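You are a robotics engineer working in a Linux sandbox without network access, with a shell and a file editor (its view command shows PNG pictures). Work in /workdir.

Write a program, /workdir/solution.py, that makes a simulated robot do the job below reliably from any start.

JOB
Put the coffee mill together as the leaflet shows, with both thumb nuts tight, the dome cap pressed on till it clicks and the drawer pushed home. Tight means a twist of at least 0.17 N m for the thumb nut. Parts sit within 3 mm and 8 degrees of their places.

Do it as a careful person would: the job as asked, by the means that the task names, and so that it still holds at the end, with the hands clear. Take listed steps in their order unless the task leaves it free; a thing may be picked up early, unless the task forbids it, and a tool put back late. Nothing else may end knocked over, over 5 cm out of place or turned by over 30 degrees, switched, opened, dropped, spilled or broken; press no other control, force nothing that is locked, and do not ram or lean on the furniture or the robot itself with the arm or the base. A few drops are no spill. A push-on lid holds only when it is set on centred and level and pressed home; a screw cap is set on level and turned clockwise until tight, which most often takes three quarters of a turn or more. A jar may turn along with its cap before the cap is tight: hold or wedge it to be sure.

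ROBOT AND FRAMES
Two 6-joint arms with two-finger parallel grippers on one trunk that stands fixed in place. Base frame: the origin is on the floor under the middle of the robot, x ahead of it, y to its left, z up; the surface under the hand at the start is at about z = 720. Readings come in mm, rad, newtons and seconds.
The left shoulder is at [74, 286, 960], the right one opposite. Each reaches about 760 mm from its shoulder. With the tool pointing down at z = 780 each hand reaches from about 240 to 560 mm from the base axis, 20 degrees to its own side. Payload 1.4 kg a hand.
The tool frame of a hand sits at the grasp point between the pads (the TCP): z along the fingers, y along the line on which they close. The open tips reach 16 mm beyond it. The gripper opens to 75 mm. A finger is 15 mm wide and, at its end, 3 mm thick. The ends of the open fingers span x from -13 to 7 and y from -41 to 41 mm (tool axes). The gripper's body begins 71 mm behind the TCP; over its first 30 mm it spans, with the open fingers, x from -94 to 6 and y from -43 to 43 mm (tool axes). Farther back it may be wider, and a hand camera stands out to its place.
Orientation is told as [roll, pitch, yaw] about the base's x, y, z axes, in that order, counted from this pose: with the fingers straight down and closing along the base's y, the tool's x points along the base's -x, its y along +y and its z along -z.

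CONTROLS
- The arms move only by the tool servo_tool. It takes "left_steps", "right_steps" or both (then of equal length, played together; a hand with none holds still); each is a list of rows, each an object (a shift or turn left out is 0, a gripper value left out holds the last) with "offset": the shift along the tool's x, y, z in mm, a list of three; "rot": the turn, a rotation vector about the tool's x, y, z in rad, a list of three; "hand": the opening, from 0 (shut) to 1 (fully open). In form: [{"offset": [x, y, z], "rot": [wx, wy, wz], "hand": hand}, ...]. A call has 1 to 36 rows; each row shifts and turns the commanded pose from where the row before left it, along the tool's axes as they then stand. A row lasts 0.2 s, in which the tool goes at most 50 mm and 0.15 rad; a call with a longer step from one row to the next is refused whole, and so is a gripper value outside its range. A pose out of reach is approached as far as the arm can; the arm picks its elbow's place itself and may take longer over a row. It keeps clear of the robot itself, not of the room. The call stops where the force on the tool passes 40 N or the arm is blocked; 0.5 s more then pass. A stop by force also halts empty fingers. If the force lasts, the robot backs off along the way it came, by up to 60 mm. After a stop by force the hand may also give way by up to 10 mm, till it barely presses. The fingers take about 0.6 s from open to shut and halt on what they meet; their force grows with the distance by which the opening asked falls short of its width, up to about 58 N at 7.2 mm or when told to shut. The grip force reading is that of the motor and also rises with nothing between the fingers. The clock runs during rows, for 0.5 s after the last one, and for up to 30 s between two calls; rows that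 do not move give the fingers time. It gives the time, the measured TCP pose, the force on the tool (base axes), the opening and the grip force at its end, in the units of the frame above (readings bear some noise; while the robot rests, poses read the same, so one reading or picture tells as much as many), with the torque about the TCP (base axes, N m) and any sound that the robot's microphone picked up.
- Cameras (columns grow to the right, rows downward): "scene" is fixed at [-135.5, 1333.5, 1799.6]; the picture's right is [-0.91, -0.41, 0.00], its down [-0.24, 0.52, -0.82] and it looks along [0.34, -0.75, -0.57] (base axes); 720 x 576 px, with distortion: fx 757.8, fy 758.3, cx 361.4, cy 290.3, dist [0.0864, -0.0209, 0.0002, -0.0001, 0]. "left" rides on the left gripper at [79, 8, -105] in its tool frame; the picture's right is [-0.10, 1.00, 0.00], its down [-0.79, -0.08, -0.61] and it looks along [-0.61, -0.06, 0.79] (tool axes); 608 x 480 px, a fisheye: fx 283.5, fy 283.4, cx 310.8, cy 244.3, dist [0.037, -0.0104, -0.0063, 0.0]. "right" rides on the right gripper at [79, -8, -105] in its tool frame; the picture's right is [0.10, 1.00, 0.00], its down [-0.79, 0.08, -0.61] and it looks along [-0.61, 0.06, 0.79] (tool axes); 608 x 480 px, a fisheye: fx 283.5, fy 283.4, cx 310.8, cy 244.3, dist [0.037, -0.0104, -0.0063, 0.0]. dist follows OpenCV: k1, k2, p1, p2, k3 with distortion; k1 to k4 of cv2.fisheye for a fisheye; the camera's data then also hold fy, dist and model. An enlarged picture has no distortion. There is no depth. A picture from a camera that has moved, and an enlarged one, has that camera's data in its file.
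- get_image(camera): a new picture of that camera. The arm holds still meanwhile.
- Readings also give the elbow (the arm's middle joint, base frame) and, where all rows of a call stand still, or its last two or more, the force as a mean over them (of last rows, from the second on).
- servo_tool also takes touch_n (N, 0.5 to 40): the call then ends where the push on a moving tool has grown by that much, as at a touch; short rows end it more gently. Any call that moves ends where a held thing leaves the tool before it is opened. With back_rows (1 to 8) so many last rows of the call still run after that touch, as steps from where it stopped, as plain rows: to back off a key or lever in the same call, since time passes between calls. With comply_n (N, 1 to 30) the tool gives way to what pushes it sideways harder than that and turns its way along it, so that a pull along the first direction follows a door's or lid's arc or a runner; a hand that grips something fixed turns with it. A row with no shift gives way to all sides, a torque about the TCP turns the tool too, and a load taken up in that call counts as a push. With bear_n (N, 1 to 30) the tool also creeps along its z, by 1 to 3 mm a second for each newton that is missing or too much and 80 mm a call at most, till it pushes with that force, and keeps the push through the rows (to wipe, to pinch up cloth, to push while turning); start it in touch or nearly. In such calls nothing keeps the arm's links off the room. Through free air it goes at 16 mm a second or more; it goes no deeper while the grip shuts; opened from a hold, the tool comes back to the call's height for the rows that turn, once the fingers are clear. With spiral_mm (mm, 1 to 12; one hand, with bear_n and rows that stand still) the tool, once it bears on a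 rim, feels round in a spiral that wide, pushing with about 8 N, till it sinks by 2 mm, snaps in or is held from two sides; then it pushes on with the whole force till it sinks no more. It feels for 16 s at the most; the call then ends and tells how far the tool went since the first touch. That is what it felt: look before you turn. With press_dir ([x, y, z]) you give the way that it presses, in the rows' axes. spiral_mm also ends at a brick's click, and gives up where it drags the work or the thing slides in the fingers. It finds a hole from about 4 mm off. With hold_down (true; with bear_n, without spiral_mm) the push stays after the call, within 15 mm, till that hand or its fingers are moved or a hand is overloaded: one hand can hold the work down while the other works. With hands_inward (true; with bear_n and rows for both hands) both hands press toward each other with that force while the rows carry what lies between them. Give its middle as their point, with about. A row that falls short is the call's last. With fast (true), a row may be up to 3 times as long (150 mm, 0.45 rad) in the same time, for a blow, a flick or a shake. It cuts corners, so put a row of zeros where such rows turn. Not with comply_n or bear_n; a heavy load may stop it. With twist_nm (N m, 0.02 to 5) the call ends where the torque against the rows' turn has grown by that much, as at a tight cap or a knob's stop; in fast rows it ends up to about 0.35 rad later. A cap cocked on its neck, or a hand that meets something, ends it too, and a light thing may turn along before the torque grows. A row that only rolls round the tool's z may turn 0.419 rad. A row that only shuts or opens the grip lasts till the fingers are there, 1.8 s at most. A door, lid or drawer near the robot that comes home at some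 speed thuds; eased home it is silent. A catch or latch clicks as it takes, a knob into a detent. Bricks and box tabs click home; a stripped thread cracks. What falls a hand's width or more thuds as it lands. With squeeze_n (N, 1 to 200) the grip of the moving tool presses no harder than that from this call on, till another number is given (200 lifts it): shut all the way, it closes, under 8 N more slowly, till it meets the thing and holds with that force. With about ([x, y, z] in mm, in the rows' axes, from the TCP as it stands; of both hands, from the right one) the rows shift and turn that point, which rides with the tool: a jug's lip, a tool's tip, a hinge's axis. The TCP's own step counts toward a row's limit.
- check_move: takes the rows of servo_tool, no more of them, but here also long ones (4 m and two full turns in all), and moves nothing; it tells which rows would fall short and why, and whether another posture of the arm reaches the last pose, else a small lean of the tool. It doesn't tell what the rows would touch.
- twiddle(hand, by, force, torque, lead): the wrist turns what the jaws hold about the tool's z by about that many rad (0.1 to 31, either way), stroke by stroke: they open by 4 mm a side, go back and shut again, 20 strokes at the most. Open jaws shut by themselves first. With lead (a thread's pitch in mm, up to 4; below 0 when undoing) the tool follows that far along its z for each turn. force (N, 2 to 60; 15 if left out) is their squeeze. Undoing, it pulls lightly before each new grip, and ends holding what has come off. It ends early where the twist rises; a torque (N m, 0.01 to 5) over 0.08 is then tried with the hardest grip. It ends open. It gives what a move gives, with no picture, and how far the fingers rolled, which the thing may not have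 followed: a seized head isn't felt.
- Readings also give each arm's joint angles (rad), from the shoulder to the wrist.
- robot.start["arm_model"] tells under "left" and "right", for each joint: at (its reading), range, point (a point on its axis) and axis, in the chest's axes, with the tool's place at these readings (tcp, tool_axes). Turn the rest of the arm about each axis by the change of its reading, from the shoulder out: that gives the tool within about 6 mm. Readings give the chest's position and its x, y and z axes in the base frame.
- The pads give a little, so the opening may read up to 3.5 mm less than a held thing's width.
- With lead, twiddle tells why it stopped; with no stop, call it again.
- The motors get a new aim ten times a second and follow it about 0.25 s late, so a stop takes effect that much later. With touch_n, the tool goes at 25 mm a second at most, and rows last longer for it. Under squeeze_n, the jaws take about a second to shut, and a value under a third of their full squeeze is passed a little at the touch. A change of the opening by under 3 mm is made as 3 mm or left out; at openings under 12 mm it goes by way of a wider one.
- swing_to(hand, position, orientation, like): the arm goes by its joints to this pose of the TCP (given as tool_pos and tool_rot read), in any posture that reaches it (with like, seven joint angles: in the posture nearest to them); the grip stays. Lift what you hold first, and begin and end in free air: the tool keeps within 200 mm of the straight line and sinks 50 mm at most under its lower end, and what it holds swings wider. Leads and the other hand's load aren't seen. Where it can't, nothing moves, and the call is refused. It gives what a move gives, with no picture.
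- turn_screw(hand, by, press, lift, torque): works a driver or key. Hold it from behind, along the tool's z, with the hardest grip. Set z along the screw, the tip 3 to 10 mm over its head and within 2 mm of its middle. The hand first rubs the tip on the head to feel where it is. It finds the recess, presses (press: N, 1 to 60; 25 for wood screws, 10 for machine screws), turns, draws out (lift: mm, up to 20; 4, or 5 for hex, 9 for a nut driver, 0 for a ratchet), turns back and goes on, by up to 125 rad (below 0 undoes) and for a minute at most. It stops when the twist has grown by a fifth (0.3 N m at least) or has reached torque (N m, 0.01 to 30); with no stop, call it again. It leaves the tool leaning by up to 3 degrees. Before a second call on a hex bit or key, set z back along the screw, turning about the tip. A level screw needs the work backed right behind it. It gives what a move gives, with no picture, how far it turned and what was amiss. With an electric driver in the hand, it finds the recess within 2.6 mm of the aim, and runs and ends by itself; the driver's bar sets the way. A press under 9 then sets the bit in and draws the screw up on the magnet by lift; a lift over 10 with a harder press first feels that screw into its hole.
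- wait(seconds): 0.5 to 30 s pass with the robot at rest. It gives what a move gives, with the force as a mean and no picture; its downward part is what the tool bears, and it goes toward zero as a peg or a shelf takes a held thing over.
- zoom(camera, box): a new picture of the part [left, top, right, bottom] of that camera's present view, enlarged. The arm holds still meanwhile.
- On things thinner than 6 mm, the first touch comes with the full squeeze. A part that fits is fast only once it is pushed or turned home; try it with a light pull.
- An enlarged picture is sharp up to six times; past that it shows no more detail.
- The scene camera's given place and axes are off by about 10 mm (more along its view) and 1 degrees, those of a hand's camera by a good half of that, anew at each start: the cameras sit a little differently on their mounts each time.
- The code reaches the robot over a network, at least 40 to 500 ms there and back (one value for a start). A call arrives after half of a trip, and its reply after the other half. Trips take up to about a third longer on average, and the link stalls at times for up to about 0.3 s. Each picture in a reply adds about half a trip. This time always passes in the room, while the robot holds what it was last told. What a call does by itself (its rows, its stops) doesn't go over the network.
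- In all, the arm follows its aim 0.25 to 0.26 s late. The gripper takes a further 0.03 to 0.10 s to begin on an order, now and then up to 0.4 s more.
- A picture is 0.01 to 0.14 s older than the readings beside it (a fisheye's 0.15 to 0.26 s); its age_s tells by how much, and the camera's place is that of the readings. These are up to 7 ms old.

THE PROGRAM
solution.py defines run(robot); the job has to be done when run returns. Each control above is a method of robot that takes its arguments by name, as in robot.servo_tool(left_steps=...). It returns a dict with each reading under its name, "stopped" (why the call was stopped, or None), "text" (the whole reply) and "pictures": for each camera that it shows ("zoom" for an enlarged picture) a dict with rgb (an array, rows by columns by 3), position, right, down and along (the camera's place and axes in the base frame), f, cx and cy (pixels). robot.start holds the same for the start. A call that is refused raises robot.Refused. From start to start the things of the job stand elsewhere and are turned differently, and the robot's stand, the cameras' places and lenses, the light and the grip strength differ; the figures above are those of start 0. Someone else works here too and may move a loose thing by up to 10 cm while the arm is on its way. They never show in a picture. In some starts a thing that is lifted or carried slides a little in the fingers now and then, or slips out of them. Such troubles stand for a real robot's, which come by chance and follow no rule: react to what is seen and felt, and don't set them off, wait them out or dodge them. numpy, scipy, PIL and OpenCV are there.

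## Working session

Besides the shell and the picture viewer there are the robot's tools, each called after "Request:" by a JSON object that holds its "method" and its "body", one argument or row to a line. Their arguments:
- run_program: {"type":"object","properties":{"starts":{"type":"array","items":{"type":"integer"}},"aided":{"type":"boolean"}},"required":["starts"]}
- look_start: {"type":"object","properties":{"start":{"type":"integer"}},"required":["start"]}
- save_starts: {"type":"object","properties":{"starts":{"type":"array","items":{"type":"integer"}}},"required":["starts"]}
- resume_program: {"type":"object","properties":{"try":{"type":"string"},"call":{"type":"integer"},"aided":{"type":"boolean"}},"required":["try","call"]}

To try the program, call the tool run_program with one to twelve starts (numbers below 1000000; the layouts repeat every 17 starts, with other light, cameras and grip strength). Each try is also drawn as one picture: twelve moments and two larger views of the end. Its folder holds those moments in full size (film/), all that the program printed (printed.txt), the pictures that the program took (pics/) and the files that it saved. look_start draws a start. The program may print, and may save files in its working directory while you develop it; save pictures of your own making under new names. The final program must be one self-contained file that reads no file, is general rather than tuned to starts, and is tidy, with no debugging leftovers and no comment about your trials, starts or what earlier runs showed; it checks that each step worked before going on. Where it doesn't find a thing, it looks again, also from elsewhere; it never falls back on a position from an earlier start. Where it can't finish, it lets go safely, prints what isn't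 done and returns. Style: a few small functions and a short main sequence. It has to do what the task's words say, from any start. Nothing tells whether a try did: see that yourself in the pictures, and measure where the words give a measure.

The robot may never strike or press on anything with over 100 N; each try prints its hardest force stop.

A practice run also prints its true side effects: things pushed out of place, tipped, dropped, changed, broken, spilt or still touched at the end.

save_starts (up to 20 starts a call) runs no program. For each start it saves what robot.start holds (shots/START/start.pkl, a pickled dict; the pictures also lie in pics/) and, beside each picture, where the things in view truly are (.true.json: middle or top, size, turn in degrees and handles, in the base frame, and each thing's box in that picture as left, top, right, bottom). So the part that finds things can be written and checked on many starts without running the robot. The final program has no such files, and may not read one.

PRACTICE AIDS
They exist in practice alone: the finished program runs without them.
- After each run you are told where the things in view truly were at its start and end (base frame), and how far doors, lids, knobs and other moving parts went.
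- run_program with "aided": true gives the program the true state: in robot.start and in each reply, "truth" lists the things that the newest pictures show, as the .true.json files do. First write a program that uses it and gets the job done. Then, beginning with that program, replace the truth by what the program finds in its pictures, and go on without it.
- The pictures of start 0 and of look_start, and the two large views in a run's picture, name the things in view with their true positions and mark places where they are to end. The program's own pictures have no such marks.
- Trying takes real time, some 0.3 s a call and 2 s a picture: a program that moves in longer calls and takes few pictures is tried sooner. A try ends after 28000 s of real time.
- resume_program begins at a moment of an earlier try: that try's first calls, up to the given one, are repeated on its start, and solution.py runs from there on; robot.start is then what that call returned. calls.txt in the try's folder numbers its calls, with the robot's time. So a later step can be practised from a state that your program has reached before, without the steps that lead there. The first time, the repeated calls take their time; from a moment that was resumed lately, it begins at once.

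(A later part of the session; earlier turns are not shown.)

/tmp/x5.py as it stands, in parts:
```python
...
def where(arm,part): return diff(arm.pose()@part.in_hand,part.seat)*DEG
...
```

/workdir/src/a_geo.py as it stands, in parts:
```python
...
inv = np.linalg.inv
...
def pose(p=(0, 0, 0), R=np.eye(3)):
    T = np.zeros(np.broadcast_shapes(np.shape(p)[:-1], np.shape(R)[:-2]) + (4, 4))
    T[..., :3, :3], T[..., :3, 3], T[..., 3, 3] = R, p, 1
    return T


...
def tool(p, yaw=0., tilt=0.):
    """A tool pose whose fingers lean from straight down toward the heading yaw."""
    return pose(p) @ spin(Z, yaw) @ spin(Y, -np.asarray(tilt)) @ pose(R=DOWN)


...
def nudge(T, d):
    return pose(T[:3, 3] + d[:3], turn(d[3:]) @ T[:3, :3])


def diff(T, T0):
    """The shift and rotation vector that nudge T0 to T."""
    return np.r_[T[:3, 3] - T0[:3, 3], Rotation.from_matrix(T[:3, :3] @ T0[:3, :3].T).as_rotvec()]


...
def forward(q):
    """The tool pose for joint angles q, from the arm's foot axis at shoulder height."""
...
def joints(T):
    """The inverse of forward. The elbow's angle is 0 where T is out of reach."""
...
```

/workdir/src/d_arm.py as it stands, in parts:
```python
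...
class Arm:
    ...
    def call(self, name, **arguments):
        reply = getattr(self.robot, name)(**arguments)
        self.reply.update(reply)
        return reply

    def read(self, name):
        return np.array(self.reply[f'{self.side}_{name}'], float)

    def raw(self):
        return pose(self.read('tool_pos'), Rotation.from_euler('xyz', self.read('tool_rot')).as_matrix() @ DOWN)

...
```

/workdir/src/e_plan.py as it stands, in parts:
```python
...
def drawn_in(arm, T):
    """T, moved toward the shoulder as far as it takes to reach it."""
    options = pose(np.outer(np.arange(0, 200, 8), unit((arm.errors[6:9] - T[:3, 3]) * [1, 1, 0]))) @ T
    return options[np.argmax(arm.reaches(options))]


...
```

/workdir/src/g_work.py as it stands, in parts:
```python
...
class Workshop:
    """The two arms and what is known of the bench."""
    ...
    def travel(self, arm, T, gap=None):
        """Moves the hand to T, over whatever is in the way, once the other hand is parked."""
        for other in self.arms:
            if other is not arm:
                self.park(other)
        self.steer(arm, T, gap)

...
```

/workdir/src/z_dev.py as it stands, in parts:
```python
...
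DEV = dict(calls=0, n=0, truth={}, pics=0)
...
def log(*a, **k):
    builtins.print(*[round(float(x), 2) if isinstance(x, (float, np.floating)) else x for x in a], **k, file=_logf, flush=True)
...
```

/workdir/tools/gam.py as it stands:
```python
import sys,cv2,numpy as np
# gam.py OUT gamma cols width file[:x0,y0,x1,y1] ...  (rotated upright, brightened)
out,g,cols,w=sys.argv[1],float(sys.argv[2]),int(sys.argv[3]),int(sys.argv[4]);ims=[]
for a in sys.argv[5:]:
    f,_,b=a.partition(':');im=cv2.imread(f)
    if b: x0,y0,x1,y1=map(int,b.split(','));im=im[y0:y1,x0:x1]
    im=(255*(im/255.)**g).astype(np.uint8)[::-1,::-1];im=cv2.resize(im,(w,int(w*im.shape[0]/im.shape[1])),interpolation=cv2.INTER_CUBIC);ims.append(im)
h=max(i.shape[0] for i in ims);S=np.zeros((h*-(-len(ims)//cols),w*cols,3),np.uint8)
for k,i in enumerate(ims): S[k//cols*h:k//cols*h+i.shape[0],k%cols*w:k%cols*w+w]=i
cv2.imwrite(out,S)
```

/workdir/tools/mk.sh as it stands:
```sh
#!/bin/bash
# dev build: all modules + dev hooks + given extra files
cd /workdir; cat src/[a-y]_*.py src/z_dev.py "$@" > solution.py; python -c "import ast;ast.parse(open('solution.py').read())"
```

```bash
cd /workdir && sed -n '/CHECKPOINT drawer_in/,$p' runs/022_start7/log.txt | grep -v " mill 0" | cut -c1-150 | head -230; ls -la --time-style=full-iso runs/022_start7/ | sort -k7 | sed -n '2,4p;$p'
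```

```text
CHECKPOINT drawer_in 92 pics 27 t None cpu 8.92
 d15 drawer 0.83 at [-104.8   -0.2  -69.6] lean 6 yaw -1 moved [ 1.2 -1.8 -4.3 -0.8 -6.7 -0.1]
  miss [-52.4  -0.2  -2.8  -0.2  -5.6  -0.5]
 d17 drawer 0.83 at [-106.4    0.7  -69. ] lean 5 yaw -1 moved [-2.4  3.3 -1.5  1.5  1.4  0.1]
   drawer out [-54.    0.7  -2.2   0.2  -4.4  -0.5] [-0.1  0.4  0.5]
 d19 drawer 0.84 at [-104.5    1.3  -69.2] lean 5 yaw -0 moved [ 2.2 -2.5 -0.8 -0.  -0.1  0.2]
   drawer out [-52.1   1.3  -2.4   0.4  -4.3  -0.1] [-7.1 -2.   6. ]
 d21 drawer 0.87 at [-80.6  -1.  -65.5] lean 1 yaw 2 moved [ 6.8 -0.4  5.  -0.3  3.7  2.2]
   drawer out [-28.2  -1.    1.3  -0.1  -0.7   1.9] [ 3.8  3.8 -2.2]
 d23 drawer 0.86 at [-67.7   0.3 -65.9] lean 1 yaw 1 moved [-0.1  0.5 -1.3  0.2  0.5 -0.6]
   drawer out [-15.3   0.3   0.9   0.2  -0.3   1.3] [-1.5 -1.2  0.6]
 d25 drawer 0.90 at [-54.6  -2.7 -63.6] lean 2 yaw 1 moved [-0.6 -3.3  1.8  0.5 -1.2  0.1]
   drawer out [-2.2 -2.7  3.2  0.7 -1.5  1.4] [-3.8 -1.8  0.9]
 d27 drawer 0.90 at [-52.9  -1.5 -64.1] lean 2 yaw 0 moved [ 0.2  0.3 -0.4  0.2  0.2 -1.1]
   drawer out [-0.5 -1.5  2.7  1.1 -1.2  0.4] [-4.4 -0.9  1.4]
CHECKPOINT 0drawer 125 pics 41 t 154.4 cpu 12.23
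PLAN bush right cost 3.49 G [-3.8  0.  18.8] tilt 24.0 w 16 place None cpu 1.88
 d28 bush 0.98 at [-219.1   44.8  -84.3] lean 1 yaw 116 moved [-2.9  1.5  2.3  1.   0.6  1.4]
 d29 bush 0.98 at [-218.4   44.1  -84.4] lean 1 yaw 115 moved [ 0.7 -0.8 -0.   0.1  0.   1.2]
   off [-1.2  0.5 -0.6 -0.2 -0.   0.1]
   gap 14.9
 d30 bush 0.98 at [-221.5   41.1  -59.2] lean 1 yaw 114 moved [-0.6 -1.   0.9 -0.4 -0.1  0.1]
 d32 bush 0.97 at [-1.7  1.7 17.7] lean 1 yaw 1 moved [-0.4 -0.   0.2  0.   0.2  0.1]
   line up [-1.6  1.5 11.1  0.9  0.5  0.6]
   line up [ 1.4 -2.5 -3.5 -0.3  0.1 -0.4]
   line up [-0.1 -0.2  1.   0.1  0.  -0.1]
   sink [-0.2  1.  18.1  0.4 -0.3  0. ] [-4.  -3.1  1.7]
   sink [ 0.2  0.6 17.7  0.4 -0.4 -0. ] [0.9 0.7 4.5]
 d36 bush 0.96 at [0.4 0.2 1.8] lean 1 yaw 0 moved [0.  0.  0.  0.  0.1 0.2]
   stuck [ 0.4  0.2 19.2  0.3 -0.2 -0. ]
   felt [-2.6  0.2  7.6 -0.1  0.5  0. ] [-1.9 -0.8 -0.9]
   sink [-0.3  0.1  1.1  0.1  0.1 -0. ] [-1.7 -1.6  2.7]
CHECKPOINT bush_in 159 pics 50 t 202.3 cpu 16.17
 d38 bush 0.86 at [  0.1   0.5 -16.8] lean 1 yaw 0 moved [ 1.  -1.2 -0.1  0.2 -0.5  0.1]
  miss [ 0.1  0.5  0.6  0.4 -0.4  0. ]
CHECKPOINT 1bush 164 pics 52 t None cpu 16.74
PLAN burr right cost 2.06 G [-1.   3.6 36.8] tilt 24.0 w 42 place None cpu 0.5
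 d39 burr 0.92 at [  26.7 -359.3  -77.1] lean 21 yaw 31 moved [-1.3 -1.4 -0.  -0.4  0.2 -0.6]
 d40 burr 0.94 at [  26.  -360.3  -76.9] lean 21 yaw 31 moved [-0.7 -1.   0.3 -0.1 -0.1 -0. ]
   off [ 1.  -0.1 -0.5  0.1 -0.3  0.1]
   gap 40.0
 d41 burr 0.95 at [  25.7 -359.5  -51.3] lean 20 yaw 31 moved [ 0.4  0.4  0.2 -0.3 -0.   0.3]
 d43 burr 0.95 at [-4.1 -0.6 10.7] lean 0 yaw 90 moved [-0.3 -0.1  0.2  0.1  0.2 -0. ]
   line up [-3.7 -0.4  4.1 -0.4  0.7  0.1]
   line up [ 0.5 -0.7 -0.6  0.1 -0.1  0. ]
   sink [ 2.2  1.6 16.8  0.5 -0.7  0.1] [ 0.9  1.3 -1. ]
   sink [ 3.3  1.5 16.6  0.5 -0.8  0. ] [4.9 3.5 3.5]
 d46 burr 0.94 at [ 3.9  1.3 -0. ] lean 2 yaw 90 moved [ 0.1  0.  -0.  -0.  -0.1 -0.1]
   stuck [ 3.9  1.3 17.4  0.4 -1.  -0.1]
   felt [ 3.9 -0.7 15.8  0.1 -0.6 -0.5] [-6.7 -5.5  1.4]
   sink [ 4.9  2.3 17.2  0.4 -1.7  0. ] [5.4 2.2 2.5]
 d48 burr 0.93 at [ 5.3  1.4 -0.2] lean 2 yaw 90 moved [ 0. -0.  0.  0. -0.  0.]
   stuck [ 5.3  1.4 17.2  0.3 -1.6 -0. ]
   felt [ 2.6  0.9 17.1  0.2 -0.8  0.1] [3.3 0.3 1.3]
   sink [ 5.3  0.4 16.6  0.2 -1.2 -0. ] [-3.7 -1.7  1.1]
 d50 burr 0.94 at [ 5.   1.3 -0.2] lean 2 yaw 90 moved [ 0.   0.   0.   0.  -0.1  0. ]
   stuck [ 5.   1.3 17.2  0.2 -1.4 -0. ]
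   felt [ 2.8  1.2 17.7  0.2 -0.6 -0.1] [7.4 3.8 2.9]
   sink [ 4.1  0.8 17.9  0.3 -1.2 -0.1] [2.6 2.1 2.9]
 d52 burr 0.94 at [ 3.8  0.9 -0.1] lean 2 yaw 90 moved [ 0.1  0.   0.   0.  -0.2 -0. ]
   stuck [ 3.8  0.9 17.3  0.4 -1.2 -0.1]
 d54 burr 0.94 at [ 0.8  0.  10.7] lean 1 yaw 90 moved [-0. -0.  0. -0.  0. -0.]
   line up [ 0.5 -0.   4.1  0.1 -0.3 -0.1]
   line up [-0.3  0.4 -2.3 -0.   0.2  0.1]
   sink [ 1.4  1.2 14.3  0.1 -0.2  0.1] [ 1.1  0.9 -0.6]
   sink [ 1.   1.5  8.5  0.1 -0.3  0.1] [ 1.8  2.5 -0.2]
   sink [ 0.9  1.6  2.2  0.1 -0.2  0.1] [-0.6  0.1 -0.8]
   sink [ 1.   1.2  0.3  0.1 -0.3  0.1] [ 2.   1.5 -0.6]
CHECKPOINT burr_in 217 pics 69 t 289.0 cpu 22.64
 d57 burr 0.92 at [ -0.1   0.4 -17.7] lean 0 yaw 90 moved [0.5 0.5 0.5 0.1 0.1 0.2]
  miss [-0.1  0.4 -0.3  0.1  0.2  0.1]
CHECKPOINT 2burr 222 pics 71 t None cpu 23.35
PLAN spindle right cost 0.08 G [ 1.9 -3.3 51.3] tilt 24.0 w 9.8 place None cpu 1.2
 d58 spindle 0.86 at [ -54.7 -190.2  -73.9] lean 1 yaw -142 moved [-2.3 -2.3  0.5 -0.7 -0.7  0.8]
 d59 spindle 0.87 at [ -54.6 -189.3  -73.9] lean 1 yaw -141 moved [ 0.   0.9 -0.1 -0.  -0.1  1.4]
   off [-0.  -1.1 -0.8 -0.1 -0.  -1.4]
   gap 9.3
 d60 spindle 0.86 at [ -57.5 -190.6  -49.2] lean 1 yaw -140 moved [ 0.2 -1.   0.4  0.2 -0.4  0.8]
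 d62 spindle 0.84 at [-1.2 -2.4 19.8] lean 1 yaw -90 moved [ 0.2  0.  -0.2 -0.2  0.   0.3]
   line up [-0.6 -1.6  4.3 -0.9  0.7 -0.3]
   line up [-0.1  0.7 -0.6  0.  -0.1  0.4]
   sink [-0.3  0.3 11.2  0.  -0.   0.2] [-2.4 -1.8 -1.7]
   sink [-0.9 -1.3  2.8 -0.1  0.1  0.1] [-3.1 -2.1 -0.3]
   sink [ 0.1  0.2 -0.5  0.1 -0.1  0.2] [0.5 0.5 1.9]
CHECKPOINT spindle_in 244 pics 77 t 322.8 cpu 26.46
 d65 spindle 0.81 at [-0.1  0.6 -6. ] lean 2 yaw -90 moved [-0.5  1.8  1.2  0.5 -0.7 -0.2]
  miss [-0.1  0.6  1.4  0.5 -0.6  0. ]
CHECKPOINT 3spindle 249 pics 79 t None cpu 27.07
PLAN hopper left cost 3.0 G [-4.   4.  57.8] tilt 36.0 w 22 place None cpu 0.4
 d66 hopper 0.86 at [-73.1 162.  -75.1] lean 0 yaw -0 moved [-1.2  0.   0.4 -0.3 -0.3 -0.2]
 d67 hopper 0.85 at [-73.8 163.4 -75. ] lean 0 yaw 0 moved [-0.8  1.4  0.2  0.   0.1  0.2]
   off [ 1.2 -0.9  0.7  0.  -0.2 -0.1]
   gap 21.1
 d68 hopper 0.85 at [-74.3 164.7 -48.5] lean 1 yaw 0 moved [ 0.9 -0.8 -0.1 -0.4 -0.5  0.1]
 d70 hopper 0.87 at [-5.9  0.1 92.4] lean 1 yaw -0 moved [-0.1  0.1  0.   0.1 -0.1  0.2]
   line up [-4.7 -0.9  2.4  1.2  0.1 -0.3]
   line up [ 3.9 -2.2 -2.1  0.4  1.1 -0.2]
   line up [-3.5  0.4 -0.6  0.1 -0.7  0.5]
   line up [ 4.5 -0.2  3.7 -0.2  0.3 -0.4]
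   sink [-2.1  1.2 75.2  0.4  0.8 -0.3] [10.2 -5.3 -0.6]
   sink [-0.7  0.  60.5  0.1  0.4 -0.3] [-0.4  0.1 -3.2]
   sink [-1.2  0.4 50.8  0.   0.4 -0.3] [ 1.2 -1.3 -3.7]
 d75 hopper 0.86 at [-1.4  1.6 51.5] lean 1 yaw 0 moved [ 0.   0.  -0.  -0.1  0.  -0. ]
   line up [-0.6  1.9 -2.5 -0.1 -0.4  0.1]
   line up [-0.1 -0.5  1.2 -0.1 -0.2  0.1]
   sink [-0.8 -0.5 45.1  0.  -0.1  0.2] [ 8.2 -4.6 -2.1]
   sink [ 1.2  0.2 35.5  0.1 -0.2  0.2] [ 0.9 -0.6 -2.6]
   sink [ 0.6  0.5 24.7  0.2  0.   0.2] [ 0.2  0.6 -2.2]
   sink [ 1.2  0.3 23.2  0.1 -0.2  0.2] [ 8.1 -4.5 -2. ]
 d78 hopper 0.85 at [ 0.3 -1.2 23.2] lean 1 yaw -0 moved [ 0.  -0.   0.  -0.  -0.1  0. ]
   line up [ 0.1 -1.1  1.2 -0.1 -0.2 -0. ]
   line up [-0.  -0.   0.1  0.  -0.1 -0.1]
   sink [ 0.5  0.6 11.3  0.  -0.1  0.1] [-2.8  1.3 -4.2]
   sink [ 1.2  0.3  2.7  0.  -0.1  0.1] [ 4.2 -1.9 -1. ]
   sink [ 0.9 -0.   2.  -0.1 -0.1  0.1] [ 0.  -0.3  1.7]
CHECKPOINT hopper_in 298 pics 93 t 384.8 cpu 31.45
 d81 hopper 0.82 at [ 0.7 -0.2  1.4] lean 1 yaw -0 moved [ 1.3  1.   1.1 -0.3 -0.  -0.1]
  miss [ 0.7 -0.2  1.4  0.1 -0.3 -0.2]
CHECKPOINT 4hopper 303 pics 95 t None cpu 32.08
PLAN nut right cost 1.33 G [ 3.4 -3.4 19.1] tilt 30.0 w 25 place None cpu 1.77
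 d82 nut 0.84 at [   9.3 -171.5  -77.2] lean 0 yaw -174 moved [-2.1  0.1  0.1 -0.2  0.  -2.8]
 d83 nut 0.86 at [   8.9 -172.4  -77. ] lean 0 yaw -172 moved [-0.4 -0.9  0.3 -0.2 -0.  -1.1]
   off [ 0.4  0.3 -1.5 -0.1 -0.  -0.3]
   gap 23.9
 d84 nut 0.82 at [   9.  -172.8  -52.3] lean 1 yaw -171 moved [ 0.8 -0.  -0.4 -0.2 -0.1  0.3]
 d86 nut 0.83 at [ 57.6 -52.4  35.6] lean 1 yaw -90 moved [ 0.2  0.2 -0.1  0.  -0.1  0. ]
   line up [ 3.3  2.  14.4 -1.4 -0.2 -0.1]
   line up [-0.3  2.2 -0.6  0.2 -0.   0.3]
   line up [ 0.4 -0.5 -0.4 -0.   0.  -0.1]
   sink [-0.9  0.7 10.4  0.1 -0.   0. ] [0.4 0.  0.8]
   sink [-0.6  0.8  7.8  0.1  0.1 -0. ] [6.9 2.6 2.6]
CHECKPOINT nut_in 333 pics 102 t 431.7 cpu 37.09
 d90 nut 0.85 at [ 53.  -54.9  11.6] lean 0 yaw -90 moved [ 0.3 -0.8  2.5 -0.6 -0.2 -0.2]
  miss [-1.2 -0.8  9.3 -0.7 -0.   0. ]
stroke right tilt 23.99 -5.0 55.0
 d92 nut 0.85 at [ 51.9 -55.8  11.8] lean 1 yaw -91 moved [ 5.3  3.7  0.9 -0.2  0.7 -0.8]
   h [-2.3 -1.7  9.5 -0.8  0.4 -0. ] after 0.0
0 turned -59 gap 23.2 off [ -7.   -2.1 -13.6  -0.7   1.7  -0.1] M [-0.09, 0.06, 0.09]
1 turned -59 gap 22.3 off [-2.8 -0.8 -2.1  0.2  0.1 -0.1] M [-0.17, 0.11, 0.08]
2 turned -60 gap 0.0 off [ 3.1  1.1  9.8  0.8 -1.9 -0. ] M [0.05, -0.08, 0.09]
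 d94 nut 0.85 at [ 53.3 -55.   10.9] lean 0 yaw -91 moved [ 2.4 -0.6 -0.9  0.4 -0.6 -0.5]
   h [-0.9 -0.8  8.7 -0.4 -0.   0. ] after 0.49
3 turned -59 gap 22.6 off [-10.4  -1.1  -7.8  -0.1   2.   -0.2] M [-0.15, 0.09, 0.1]
4 turned -59 gap 23.6 off [-0.9  3.1  1.9  0.6 -0.7 -0.2] M [-0.01, -0.03, 0.09]
5 turned -59 gap 23.9 off [-0.1  0.3  3.8  0.5 -0.8 -0.2] M [-0.1, 0.01, 0.06]
 d96 nut 0.83 at [ 53.1 -55.2  10.6] lean 0 yaw -90 moved [-2.9 -1.8 -1.1  0.   0.1  0.5]
   h [-1.1 -1.   8.4 -0.4  0.1 -0. ] after 0.98
6 turned -59 gap 22.3 off [-4.8 -1.5  2.2  0.1  0.3 -0. ] M [-0.03, 0.16, -0.04]
7 turned -59 gap 22.0 off [-6.1  0.1  2.7 -0.2  0.4  0. ] M [0.1, -0.05, 0.01]
8 turned -59 gap 23.2 off [-6.2  0.4 -4.9 -0.2  0.8 -0.1] M [-0.02, -0.02, 0.03]
 d98 nut 0.83 at [ 52.7 -55.6   9.6] lean 0 yaw -90 moved [ 0.  -0.4  0.4 -0.1 -0.3 -0.3]
   h [-1.5 -1.4  7.4 -0.5  0.1  0. ] after 1.48
9 turned -59 gap 23.9 off [-5.6 -0.2  1.6 -0.4  0.2 -0.1] M [-0.1, 0.12, 0.02]
10 turned -59 gap 23.2 off [-6.9 -0.6 -6.5 -0.5  1.   0. ] M [-0.01, -0.06, 0.06]
11 turned -59 gap 22.3 off [-4.2 -0.1  0.  -0.3 -0.3 -0.1] M [0.07, -0.08, 0.1]
 d100 nut 0.84 at [ 52.4 -55.7   5.8] lean 1 yaw -91 moved [-3.6 -0.4 -6.9 -0.5  0.8 -0.9]
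   h [-1.7 -1.6  3.5 -0.6  0.3 -0. ] after 1.97
12 turned -59 gap 23.9 off [-3.3  0.9  3.2 -0.3 -0.2 -0. ] M [0.09, -0.11, 0.01]
13 turned -59 gap 23.9 off [-2.9  1.1 -3.2 -0.3 -0.3  0.1] M [0.07, -0.1, 0.09]
14 turned -59 gap 22.6 off [-3.8  1.  -1.6 -0.3 -0.4  0.1] M [-0.02, 0.08, 0.09]
 d102 nut 0.83 at [ 53.8 -55.3   8.8] lean 0 yaw -90 moved [ 2.4  1.   4.8  0.5 -0.6 -0. ]
   h [-0.3 -1.2  6.6 -0.3  0.3  0. ] after 2.46
15 turned -59 gap 23.6 off [-4.9  0.7 -5.5 -0.4  0.4 -0.2] M [-0.01, -0.02, 0.05]
16 turned -59 gap 23.9 off [-1.8  0.6  3.1 -0.5 -0.9 -0. ] M [-0.01, 0.11, 0.07]
17 turned -59 gap 22.3 off [-3.1  0.4 -2.8 -0.5 -0.1 -0.1] M [-0.1, -0.03, 0.04]
 d104 nut 0.83 at [ 53.4 -55.3   7.2] lean 0 yaw -90 moved [ 0.1 -1.5 -1.9 -0.2  0.2 -0.7]
   h [-0.8 -1.2  4.9 -0.4  0.6 -0. ] after 2.95
18 turned -59 gap 23.6 off [-5.3  1.8 -2.6 -0.5 -0.1  0. ] M [0.02, 0.02, 0.05]
19 turned -60 gap 23.9 off [-4.1  2.2 -3.2 -0.5 -0.1  0.1] M [0.03, 0.0, 0.06]
20 turned -60 gap 22.6 off [-4.1  2.8 -4.2 -0.7  0.1  0.1] M [0.22, -0.17, 0.04]
 d106 nut 0.84 at [ 55.2 -54.8   9.6] lean 1 yaw -91 moved [ 1.3  0.9  3.4  0.4 -0.7 -1.5]
   h [ 1.1 -0.6  7.4 -0.1  0.  -0. ] after 3.45
21 turned -59 gap 23.6 off [-5.4  2.  -2.8 -0.8 -0.1 -0.1] M [-0.05, -0.03, 0.05]
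22 turned -60 gap 23.9 off [-3.2  1.9 -1.8 -0.7 -0.7 -0. ] M [0.04, -0.15, 0.05]
23 turned -60 gap 22.6 off [-7.3  2.6 -6.  -0.7  0.2 -0. ] M [0.1, 0.22, 0.13]
 d108 nut 0.83 at [ 54.  -55.5   6.5] lean 0 yaw -91 moved [-3.6  1.6 -3.9 -0.5  0.6 -0.9]
   h [-0.2 -1.3  4.3 -0.4  0.6  0. ] after 3.95
24 turned -60 gap 22.3 off [ 2.3  0.2  2.3 -1.2 -1.8 -0. ] M [-0.03, -0.11, 0.05]
25 turned -60 gap 23.9 off [-1.5  0.3 -5.  -0.9 -0.7 -0. ] M [0.22, -0.08, 0.13]
26 turned -60 gap 23.6 off [-1.7  0.6  1.4 -1.3 -1.5 -0.3] M [-0.05, -0.08, 0.06]
 d110 nut 0.81 at [ 54.7 -55.    6.3] lean 0 yaw -90 moved [ 1.1 -2.8 -0.3  0.2  0.  -0.4]
   h [ 0.6 -0.9  4.1 -0.2  0.8 -0. ] after 4.45
27 turned -61 gap 0.0 off [-2.3  6.1  8.1  0.  -1.5  0.9] M [0.02, 0.01, 0.05]
28 turned -61 gap 0.0 off [-3.4  5.   7.6 -0.5 -1.3  0.7] M [0.01, -0.05, 0.05]
29 turned -60 gap 0.0 off [-3.6  5.4  7.7 -0.2 -1.4  0.3] M [0.03, -0.06, 0.06]
 d112 nut 0.81 at [ 54.5 -55.3   6.6] lean 0 yaw -88 moved [ 0.1 -0.5  0.9  0.  -0.1  1.4]
   h [ 0.3 -1.2  4.3 -0.2  0.9 -0. ] after 4.95
30 turned -60 gap 0.9 off [-5.   5.5  6.9 -0.4 -1.   0.5] M [0.04, -0.02, 0.08]
31 turned -60 gap 0.0 off [-6.2  5.7  7.4 -0.5 -0.9  0.5] M [0.01, -0.08, 0.0]
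32 turned -60 gap 0.3 off [-7.9  8.4  6.8 -0.5 -0.7  0.4] M [0.07, -0.03, 0.04]
 d114 nut 0.82 at [ 54.9 -55.    5.5] lean 0 yaw -90 moved [-1.7  0.7 -0.3 -0.2 -0.2 -0.1]
   h [ 0.7 -0.9  3.2 -0.2  1.   0. ] after 5.45
33 turned -60 gap 0.0 off [-6.8  8.8  7.2 -0.3 -0.6  0.5] M [0.03, -0.03, 0.06]
   #700 right servo_tool F[ 1.8  0.9 -0.2] M[-0.01, -0.06, 0.01] gap 0.0 :: stopped in row 1 (right hand): the held thing left the tool; the commanded
34 turned -60 gap 0.0 off [ 1.5  3.7  6.9  1.3 -0.3  0.1] M [0.07, -0.04, 0.08]
35 turned -60 gap 23.9 off [ 0.8  1.   0.4  0.3 -0.3  0.2] M [-0.13, 0.13, 0.08]
 d116 nut 0.84 at [ 54.6 -54.9   5.6] lean 0 yaw -89 moved [ 0.1 -0.3 -0.3  0.2  0.1  0.4]
   h [ 0.4 -0.8  3.3 -0.1  0.9  0. ] after 5.95
36 turned -60 gap 22.3 off [-1.   1.8 -0.9 -0.   0.1  0.2] M [0.14, -0.13, 0.08]
37 turned -60 gap 23.9 off [-1.9  1.8 -4.5  0.   0.1  0.3] M [-0.13, 0.09, 0.11]
38 turned -60 gap 23.9 off [-0.9  1.7 -1.8  0.1  0.1  0.1] M [0.06, -0.14, 0.03]
 d118 nut 0.84 at [ 54.8 -55.    5. ] lean 0 yaw -91 moved [ 0.   0.2 -0.7  0.  -0.2 -1.3]
   h [ 0.7 -0.9  2.8  0.   0.7 -0. ] after 6.45
39 turned -60 gap 22.3 off [-1.1  2.8  0.4 -0.2  0.   0. ] M [-0.01, -0.03, 0.09]
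40 turned -60 gap 23.6 off [-1.1  2.5 -0.9  0.   0.2 -0. ] M [0.13, -0.1, 0.08]
41 turned -60 gap 23.9 off [-2.7  2.7 -1.  -0.5  0.2  0.2] M [-0.1, 0.0, 0.1]
 d120 nut 0.84 at [ 54.8 -55.3   4.8] lean 0 yaw -91 moved [ 0.4  0.  -0.7 -0.1  0.2 -1.1]
   h [ 0.6 -1.1  2.5 -0.1  0.7  0. ] after 6.95
42 turned -60 gap 22.3 off [-1.7  2.6 -2.  -0.3  0.2 -0.1] M [-0.01, -0.23, 0.11]
43 turned -61 gap 23.9 off [-1.4  2.7  0.9 -0.2  0.   0.4] M [0.04, 0.02, 0.01]
44 turned -60 gap 23.9 off [-1.6  2.2  0.3 -0.1 -0.2  0.4] M [-0.08, -0.03, 0.09]
 d122 nut 0.82 at [ 54.5 -55.4   4.1] lean 0 yaw -90 moved [-0.2  0.8 -0.3 -0.   0.2 -0.5]
   h [ 0.3 -1.3  1.9 -0.1  0.8  0. ] after 7.45
45 turned -60 gap 22.3 off [-1.9  1.7 -2.2 -0.2 -0.1  0.1] M [0.02, -0.13, 0.09]
46 turned -61 gap 0.0 off [-0.7  3.4  7.6  0.3 -1.   0.6] M [0.07, -0.06, 0.03]
47 turned -61 gap 0.0 off [-1.1  3.2  7.4  0.5 -0.8  0.2] M [0.04, -0.07, 0.07]
 d124 nut 0.81 at [ 54.4 -54.9   4.3] lean 0 yaw -90 moved [ 0.9 -0.8 -0.4  0.  -0.   0.1]
   h [ 0.2 -0.8  2.  -0.   0.9  0. ] after 7.96
48 turned -58 gap 22.9 off [-6.5  3.1 -5.4 -0.7  1.3  0.1] M [-0.01, 0.06, 0.34]
49 turned -58 gap 22.6 off [-6.3  3.2 -1.  -0.6  0.9 -0.1] M [-0.07, 0.01, 0.23]
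   #830 right servo_tool F[10.5  5.   2. ] M[0.03, 0.09, -0.02] gap 0.0 :: stopped in row 12 (right hand): the held thing left the tool; the commanded
50 turned -47 gap 0.0 off [ 7.5  5.5  9.6  0.9 -2.7 -0. ] M [0.03, 0.09, -0.02]
CHECKPOINT stop830 830 pics 138 t 1244.4 cpu 52.81
 d126 nut 0.83 at [ 54.6 -55.4   4.3] lean 0 yaw -89 moved [-0.6  0.4  0.4  0.3  0.   0.5]
   h [ 0.4 -1.3  2.1  0.2  0.7 -0. ] after 8.41
51 turned -58 gap 22.3 off [-1.2  1.1 -2.  -0.2  0.2 -0. ] M [-0.09, 0.04, 0.25]
52 turned -58 gap 22.6 off [ 1.2  1.2 -3.5  0.2 -0.3  0. ] M [-0.08, -0.02, 0.22]
53 turned -58 gap 22.3 off [-1.8  1.1 -1.  -0.2  0.2 -0.1] M [0.04, -0.03, 0.21]
 d128 nut 0.85 at [ 54.7 -55.2   4. ] lean 0 yaw -89 moved [-0.1  0.1 -0.2 -0.1 -0.2  0.6]
   h [ 0.6 -1.   1.7  0.   0.7 -0. ] after 8.9
-rw-r--r--  1 agent agent   22877 1970-01-01 00:00:00.000000000 +0000 calls.txt
-rw-r--r--  1 agent agent 1566279 1970-01-01 00:00:00.000000000 +0000 film.png
drwxr-xr-x 37 agent agent    4096 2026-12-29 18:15:48.041116499 +0000 ..
drwxr-xr-x  4 agent agent   12288 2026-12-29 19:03:39.285237604 +0000 .
```

```bash
cd /workdir && sed -n '/^53 turned/,$p' runs/022_start7/log.txt | grep -v " mill 0" | cut -c1-150 | head -70;  sed -n '/^stroke/,/^24 turned/p' runs/022_start7/log.txt | grep " mill 0" ; ls runs/022_start7/d1[2-5]*nut*
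```

```text
53 turned -58 gap 22.3 off [-1.8  1.1 -1.  -0.2  0.2 -0.1] M [0.04, -0.03, 0.21]
 d128 nut 0.85 at [ 54.7 -55.2   4. ] lean 0 yaw -89 moved [-0.1  0.1 -0.2 -0.1 -0.2  0.6]
   h [ 0.6 -1.   1.7  0.   0.7 -0. ] after 8.9
54 turned -58 gap 22.3 off [-0.9  1.5 -2.6  0.  -0.2 -0.2] M [-0.07, 0.08, 0.15]
55 turned -58 gap 22.0 off [-13.6   0.5  -5.   -0.4   2.9  -0. ] M [0.19, 0.1, 0.32]
56 turned -59 gap 22.3 off [-3.4  1.4 -1.4 -0.1  0.4 -0.1] M [0.05, 0.0, 0.15]
 d130 nut 0.83 at [ 54.6 -55.4   4.2] lean 0 yaw -90 moved [-0.6 -0.4 -0.3 -0.   0.2 -0.4]
   h [ 0.5 -1.2  1.9  0.   0.7  0. ] after 9.38
57 turned -59 gap 22.3 off [-3.2  2.  -0.3 -0.1  0.2  0.1] M [0.02, -0.02, 0.11]
58 turned -59 gap 22.3 off [-3.   2.2  0.5 -0.1 -0.2  0.1] M [0.02, -0.01, 0.14]
59 turned -60 gap 22.3 off [-3.9  2.4 -0.6 -0.2  0.2  0.2] M [-0.05, 0.07, 0.14]
 d132 nut 0.82 at [ 54.5 -55.2   4.1] lean 0 yaw -90 moved [-0.2  2.8  1.  -0.1  0.1 -0.8]
CHECKPOINT 5nut 915 pics 146 t None cpu 55.65
PLAN nut right cost 0.69 G [ 0.4 -0.4 17.5] tilt 24.0 w 25 place None cpu 3.21
 d133 nut 0.75 at [ -55.7 -120.3  -71.8] lean 1 yaw -14 moved [-2.  -1.1  1.3 -1.2 -0.6  0.7]
 d134 nut 0.68 at [ -56.5 -120.9  -71.4] lean 1 yaw -14 moved [-0.8 -0.5  0.4 -0.  -0.2  0.2]
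   off [ 1.3  1.4 -1.2  0.2  0.1 -0.2]
 d135 nut 0.68 at [ -56.1 -121.   -71.7] lean 2 yaw -15 moved [ 0.4 -0.1 -0.3 -0.5  0.4 -0.5]
   off [-0.   0.6 -0.8  0.7 -0.2  0.4]
   gap 23.9
 d136 nut 0.68 at [ -61.7 -119.7  -43.7] lean 2 yaw -14 moved [ 0.7 -0.  -0.2  0.1 -0.   0.9]
 d138 nut 0.67 at [-57.2  59.1  21.4] lean 1 yaw -168 moved [ 0.   0.1 -0.9 -0.2 -0.2 -1.9]
   line up [-3.3  5.   0.1 -0.3 -0.7 -1.4]
   line up [-1.   1.9  0.5 -0.1 -0.   0.8]
   line up [ 0.1  0.9  0.9  0.3 -0.1  0.5]
   sink [-1.   4.8 15.1  0.1 -0.8 -0. ] [-5.5 -7.4 -0.5]
   sink [-0.7  5.2 15.1  0.2 -0.9 -0. ] [1.3 1.6 2.1]
 d142 nut 0.67 at [-53.1  56.8  18.7] lean 1 yaw -167 moved [-0.1 -0.1  0.1 -0.4  0.3 -1.6]
   stuck [ 1.1  2.6 16.5 -0.2 -0.6 -0. ]
   felt [-2.6  3.2 16.   0.2 -0.6 -0. ] [-1.  -2.7  1.1]
   sink [-0.9  3.3 15.9 -0.3 -1.5 -0. ] [-1.1 -1.3  2.8]
 d144 nut 0.69 at [-55.1  57.8  18.1] lean 1 yaw -166 moved [-0.  -0.   0.   0.   0.1 -0.2]
   stuck [-0.9  3.7 15.9 -0.4 -1.6 -0. ]
   felt [-4.   4.4 15.7 -0.2 -0.3  0. ] [-2.  -4.5  1.3]
   sink [-1.7  3.9 16.2 -0.5 -1.3 -0. ] [0.3 2.  3.7]
 d146 nut 0.66 at [-57.   58.3  17.3] lean 2 yaw -166 moved [-0.1 -0.  -0.3 -0.4  0.2 -0.6]
   stuck [-2.9  4.1 15.  -1.  -1.3 -0. ]
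   felt [-6.2  6.2 10.7  0.3  0.8 -0. ] [-2.5 -4.1  0.9]
   sink [-3.7  5.  11.6 -0.1 -0.8  0. ] [3.1 6.1 1.3]
 d148 nut 0.67 at [-59.1  59.7  14. ] lean 2 yaw -165 moved [ 0.2 -0.1  0.3 -0.6 -0.8 -0.8]
   stuck [-4.9  5.6 11.7 -0.5 -1.3 -0. ]
 d150 nut 0.67 at [-58.5  62.2  28.5] lean 2 yaw -166 moved [-0.  -0.2 -0.1 -1.3  0.1 -0.5]
   line up [-4.5  8.5  7.2 -1.2 -0.6 -0.6]
   line up [ 0.1 -0.6 -0.2  0.2  0.5  0.2]
   sink [-2.4  4.  15.4  0.3 -0.7 -0. ] [-6.1 -8.9  1.8]
   sink [-2.   4.  15.6  0.3 -0.8  0. ] [-1.3 -0.7  1.9]
 d153 nut 0.67 at [-55.1  57.   18. ] lean 1 yaw -165 moved [-0.1  0.2  0.   1.  -0.  -0. ]
   stuck [-0.9  2.8 15.8  1.1 -1.2  0. ]
   felt [-2.8  3.4 15.5 -0.1 -0.4  0. ] [-1.2 -2.4  1.6]
   sink [-1.4  3.3 15.6 -0.5 -1.3  0. ] [-1.1 -1.3  1.9]
 d155 nut 0.66 at [-55.9  57.4  18. ] lean 2 yaw -166 moved [ 0.  -0.   0.1 -0.1 -0.1 -0.6]
   stuck [-1.7  3.2 15.7 -0.7 -1.5 -0. ]
   felt [-3.6  3.6 15.2 -0.3 -0.3  0. ] [-4.3 -6.3  0.4]
   sink [-1.3  4.2 15.8 -0.4 -1.5 -0. ] [0.2 1.6 4.3]
 d157 nut 0.66 at [-55.9  59.   17.8] lean 1 yaw -166 moved [ 0.   0.   0.   0.2 -0.2 -0.9]
   stuck [-1.7  4.9 15.6 -0.4 -1.7 -0. ]
   felt [-7.1  4.7 11.4  0.1  1.   0. ] [-3.1 -4.5  0.3]
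   sink [-3.8  4.7 12.5 -0.2 -0.6 -0. ] [-0.4  2.3 -0.9]
 d159 nut 0.66 at [-59.7  59.4  14.3] lean 1 yaw -165 moved [ 0.1  0.  -0.1 -0.2 -0.6 -0.3]
   stuck [-5.6  5.3 12.   0.  -0.8 -0. ]
 d161 nut 0.66 at [-57.2  62.1  32.4] lean 1 yaw -167 moved [-0.1 -0.1 -0.1 -0.6  0.4 -1.1]
   line up [-3.1  8.2 11.  -0.3 -0.  -1. ]
   line up [0.3 0.1 2.8 0.5 0.4 0.1]
   sink [-1.9  4.3 17.1  0.5 -0.5 -0. ] [ 3.7  5.7 -0.1]
   sink [-1.8  4.1 16.3  0.4 -0.7 -0. ] [0.7 0.5 1.9]
 d164 nut 0.67 at [-54.5  55.5  19.7] lean 2 yaw -164 moved [ 0.1  0.1  0.4  0.6 -0.6  0.5]
   stuck [-0.3  1.3 17.5  1.1 -1.3  0. ]
   felt [-2.5  1.7 17.  -0.1 -0.4  0. ] [-2.  -2.9  1.8]
   sink [-1.8  2.4 17.5 -0.4 -1.3 -0. ] [-0.9 -0.1  1.5]
 d166 nut 0.69 at [-56.5  57.3  19.3] lean 2 yaw -165 moved [-0.   0.   0.   0.1  0.   0.2]
 d91 mill 0.79 [8.  3.9 2.5 0.7 0.3 0.3]
 d93 mill 0.77 [ 9.3  2.7  2.3  0.7  0.2 -0. ]
 d95 mill 0.79 [6.6 1.  1.5 0.7 0.2 0. ]
 d97 mill 0.78 [ 7.1  1.   2.7  0.8 -0.1 -0. ]
 d99 mill 0.78 [ 3.5  0.6 -0.2  0.4  0.4  0.1]
 d101 mill 0.77 [ 4.7  1.3  1.2  0.5 -0.1 -0.1]
 d103 mill 0.80 [ 5.6  0.1  0.8  0.5 -0.2 -0.3]
 d105 mill 0.77 [ 5.   0.4  1.7  0.6 -0.3 -0.3]
 d107 mill 0.78 [ 2.5  2.5  0.7  0.3 -0.3 -0.1]
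runs/022_start7/d120_nut.jpg
runs/022_start7/d122_nut.jpg
runs/022_start7/d124_nut.jpg
runs/022_start7/d126_nut.jpg
runs/022_start7/d128_nut.jpg
runs/022_start7/d130_nut.jpg
runs/022_start7/d132_nut.jpg
runs/022_start7/d133_nut.jpg
runs/022_start7/d134_nut.jpg
runs/022_start7/d135_nut.jpg
runs/022_start7/d136_nut.jpg
runs/022_start7/d138_nut.jpg
runs/022_start7/d142_nut.jpg
runs/022_start7/d144_nut.jpg
runs/022_start7/d146_nut.jpg
runs/022_start7/d148_nut.jpg
runs/022_start7/d150_nut.jpg
runs/022_start7/d153_nut.jpg
runs/022_start7/d155_nut.jpg
runs/022_start7/d157_nut.jpg
runs/022_start7/d159_nut.jpg
```

```bash
cd /workdir
python tools/gam.py v/a.png 0.7 3 480 runs/022_start7/d082* runs/022_start7/d133* runs/022_start7/d138* runs/022_start7/d091* runs/022_start7/d112* runs/022_start7/d132*; cat shots/7/pics/000_right.true.json | head -c 1500; sed -n '400,412p' runs/022_start7/calls.txt
```

```text
{"time_s": 0.0, "things": [{"name": "brass bush", "centre": [320.0, 27.0, 725.0], "size": [16.0, 16.0, 10.0], "yaw": 24.0, "tilt": 0, "foot_top_z": [720.0, 730.0], "box": [473, 149, 487, 162]}, {"name": "ring burr", "centre": [563.0, -377.0, 744.0], "size": [44.0, 44.0, 28.0], "yaw": -57.0, "tilt": 22, "foot_top_z": [720.0, 768.0]}, {"name": "burr spindle", "centre": [484.0, -203.0, 777.0], "size": [30.0, 30.0, 90.0], "yaw": 127.0, "tilt": 0, "foot_top_z": [732.0, 822.0], "box": [304, 221, 324, 270]}, {"name": "bean hopper", "centre": [465.0, 148.0, 758.0], "size": [130.0, 130.0, 53.0], "yaw": -90.0, "tilt": 0, "foot_top_z": [732.0, 785.0], "box": [464, 207, 537, 274]}, {"name": "notched collar", "centre": [427.0, -428.0, 724.0], "size": [34.0, 34.0, 9.0], "yaw": 172.0, "tilt": 0, "foot_top_z": [720.0, 729.0], "box": [159, 168, 182, 194]}, {"name": "mill crank", "centre": [402.0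, -218.0, 747.0], "size": [94.0, 24.0, 31.0], "yaw": -141.0, "tilt": 0, "foot_top_z": [732.0, 763.0], "box": [288, 154, 334, 211]}, {"name": "grounds drawer", "centre": [483.0, 325.0, 754.0], "size": [96.0, 118.0, 44.0], "yaw": -54.0, "tilt": 0, "foot_top_z": [732.0, 776.0], "box": [532, 236, 577, 292]}, {"name": "thumb nut", "centre": [483.0, -131.0, 739.0], "size": [25.0, 25.0, 14.0], "yaw": -105.0, "tilt": 0, "foot_top_z": [732.0, 746.0], "box": [351, 229, 368, 246]}, {"name": "thumb nut", "centre": [550.0, -186.0, 739.0], "size": [25.0, 25.0, 14.0], "yaw": 99.0, "tilt": 0, "foot_top_z": [732.0, 746400 531.2 s servo_tool
401 532.3 s servo_tool
402 533.4 s servo_tool
403 534.3 s servo_tool
404 535.1 s servo_tool
405 536.1 s servo_tool
406 537.4 s servo_tool
407 540.8 s servo_tool
408 541.7 s servo_tool
409 542.8 s servo_tool
410 547.3 s servo_tool
411 548.5 s servo_tool
412 549.4 s servo_tool
```

View /workdir/v/a.png

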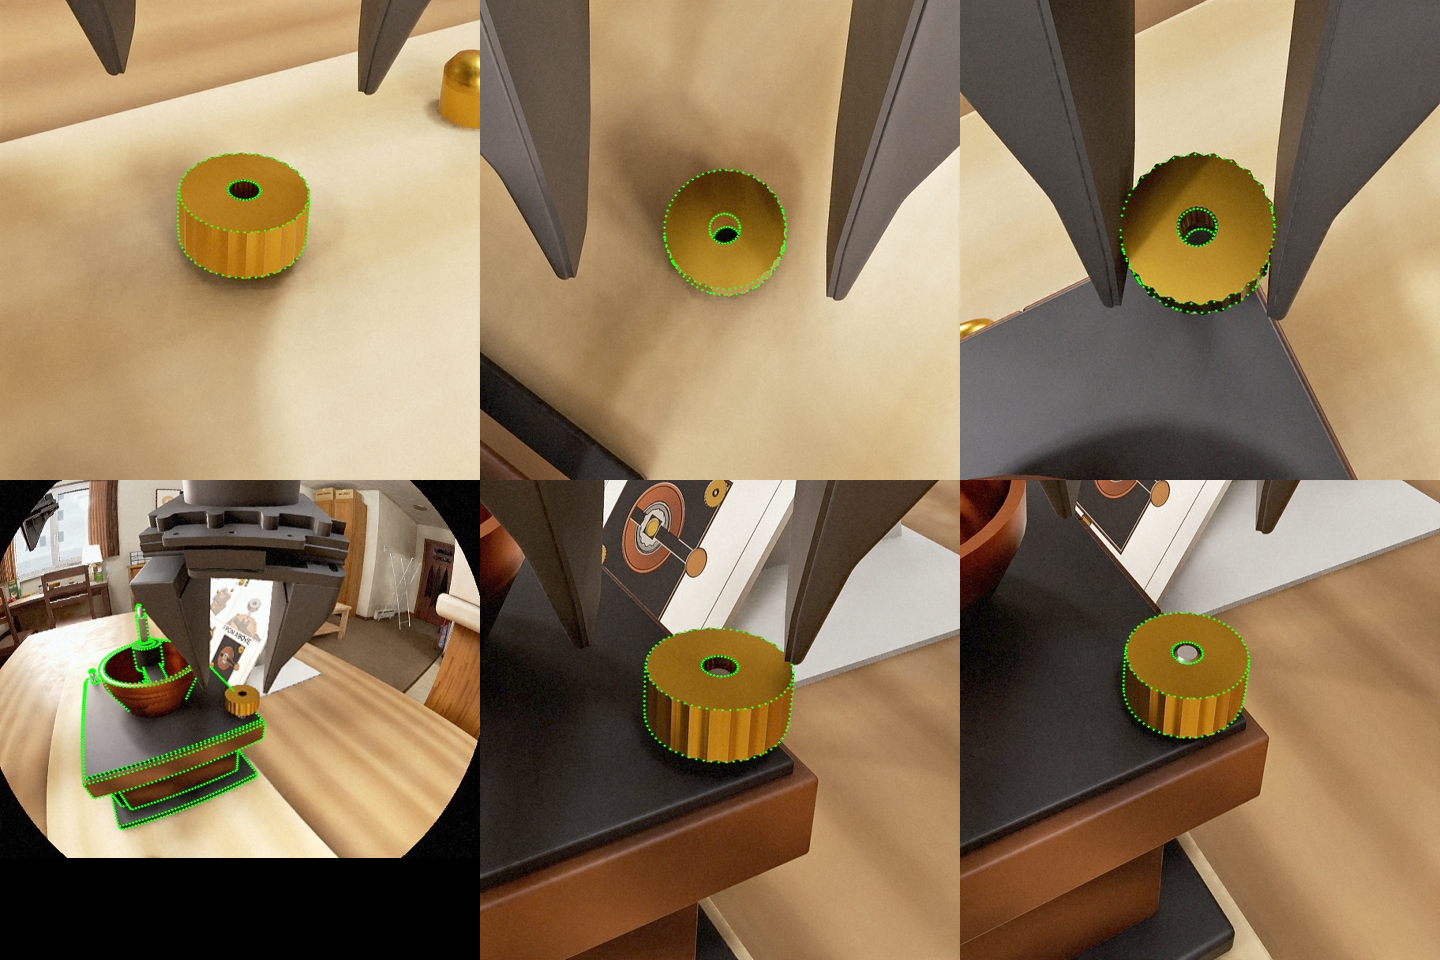

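```bash
cd /workdir && cat > /tmp/f.py <<'E'
def run(robot):
    t0=time.time();shop=Workshop(robot);rec=[];rng=np.random.default_rng(1)
    def raw_q(arm): return joints(pose(-arm.foot)@arm.raw())
    def cmd(arm,qs,tag):
        q0=raw_q(arm);aims=np.r_[[arm.aim],pose(arm.foot)@forward(np.array(qs))]
        rows=[{'offset':d[:3].tolist(),'rot':d[3:].tolist()} for d in (diff(s,np.eye(4)) for s in inv(aims[:-1])@aims[1:])]
        r=arm.call('servo_tool',**{arm.side+'_steps':rows});arm.aim=aims[-1]
        rec.append(dict(side=arm.side,tag=tag,q0=q0,aims=np.array(qs),q=raw_q(arm),F=arm.read('wrist_force'),M=arm.read('wrist_torque'),t=r['t'],stopped=r['stopped']))
    for arm,p,yaw,tilt in ((shop.arms[0],[-20,-20,110],.45,.5),(shop.arms[0],[-200,-300,20],-.3,.2),(shop.arms[1],[-60,60,120],-.5,.5)):
        shop.travel(arm,drawn_in(arm,tool(p,yaw,tilt)))
        a=joints(pose(-arm.foot)@arm.aim);H=np.array([6,14,20,15,8,8])*.5e-3
        for k in range(6):
            s=np.array([1,-1,1,1,-1,1])*(-1)**k*(np.array([1,1,-1,-1,1,1]) if k>=3 else 1)
            cmd(arm,[a+s*.012,a+s*.024,a+s*.03],'band')
            if k in (0,1): cmd(arm,[a+s*.03]*3,'creep')
        for k in range(14):
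            q=raw_q(arm);r=rec[-1];e=r['aims'][-1]-q;s=np.sign(r['aims'][-1]-r['aims'][0]) if k==0 else s
            if k==0: c=e-s*H
            else: c=np.where((q-r['q0'])*s>1e-3,e-s*H,np.clip(c,e-H,e+H))
            d=np.r_[rng.standard_normal(3),rng.standard_normal(3)*.002]*[1,3,8][k%3]
            goal=joints(nudge(forward(q),d));s=np.sign(np.round((goal-q)/3e-4))
            cmd(arm,list(np.linspace(q,goal,3)+c+s*H),'comp');rec[-1].update(goal=goal,s=s,c=c)
    pickle.dump(rec,open('rec.pkl','wb'));log('wall',time.time()-t0,'t',rec[-1]['t'],'calls',DEV['calls'])
E
tools/mk.sh /tmp/f.py
```

```text
(no output)
```

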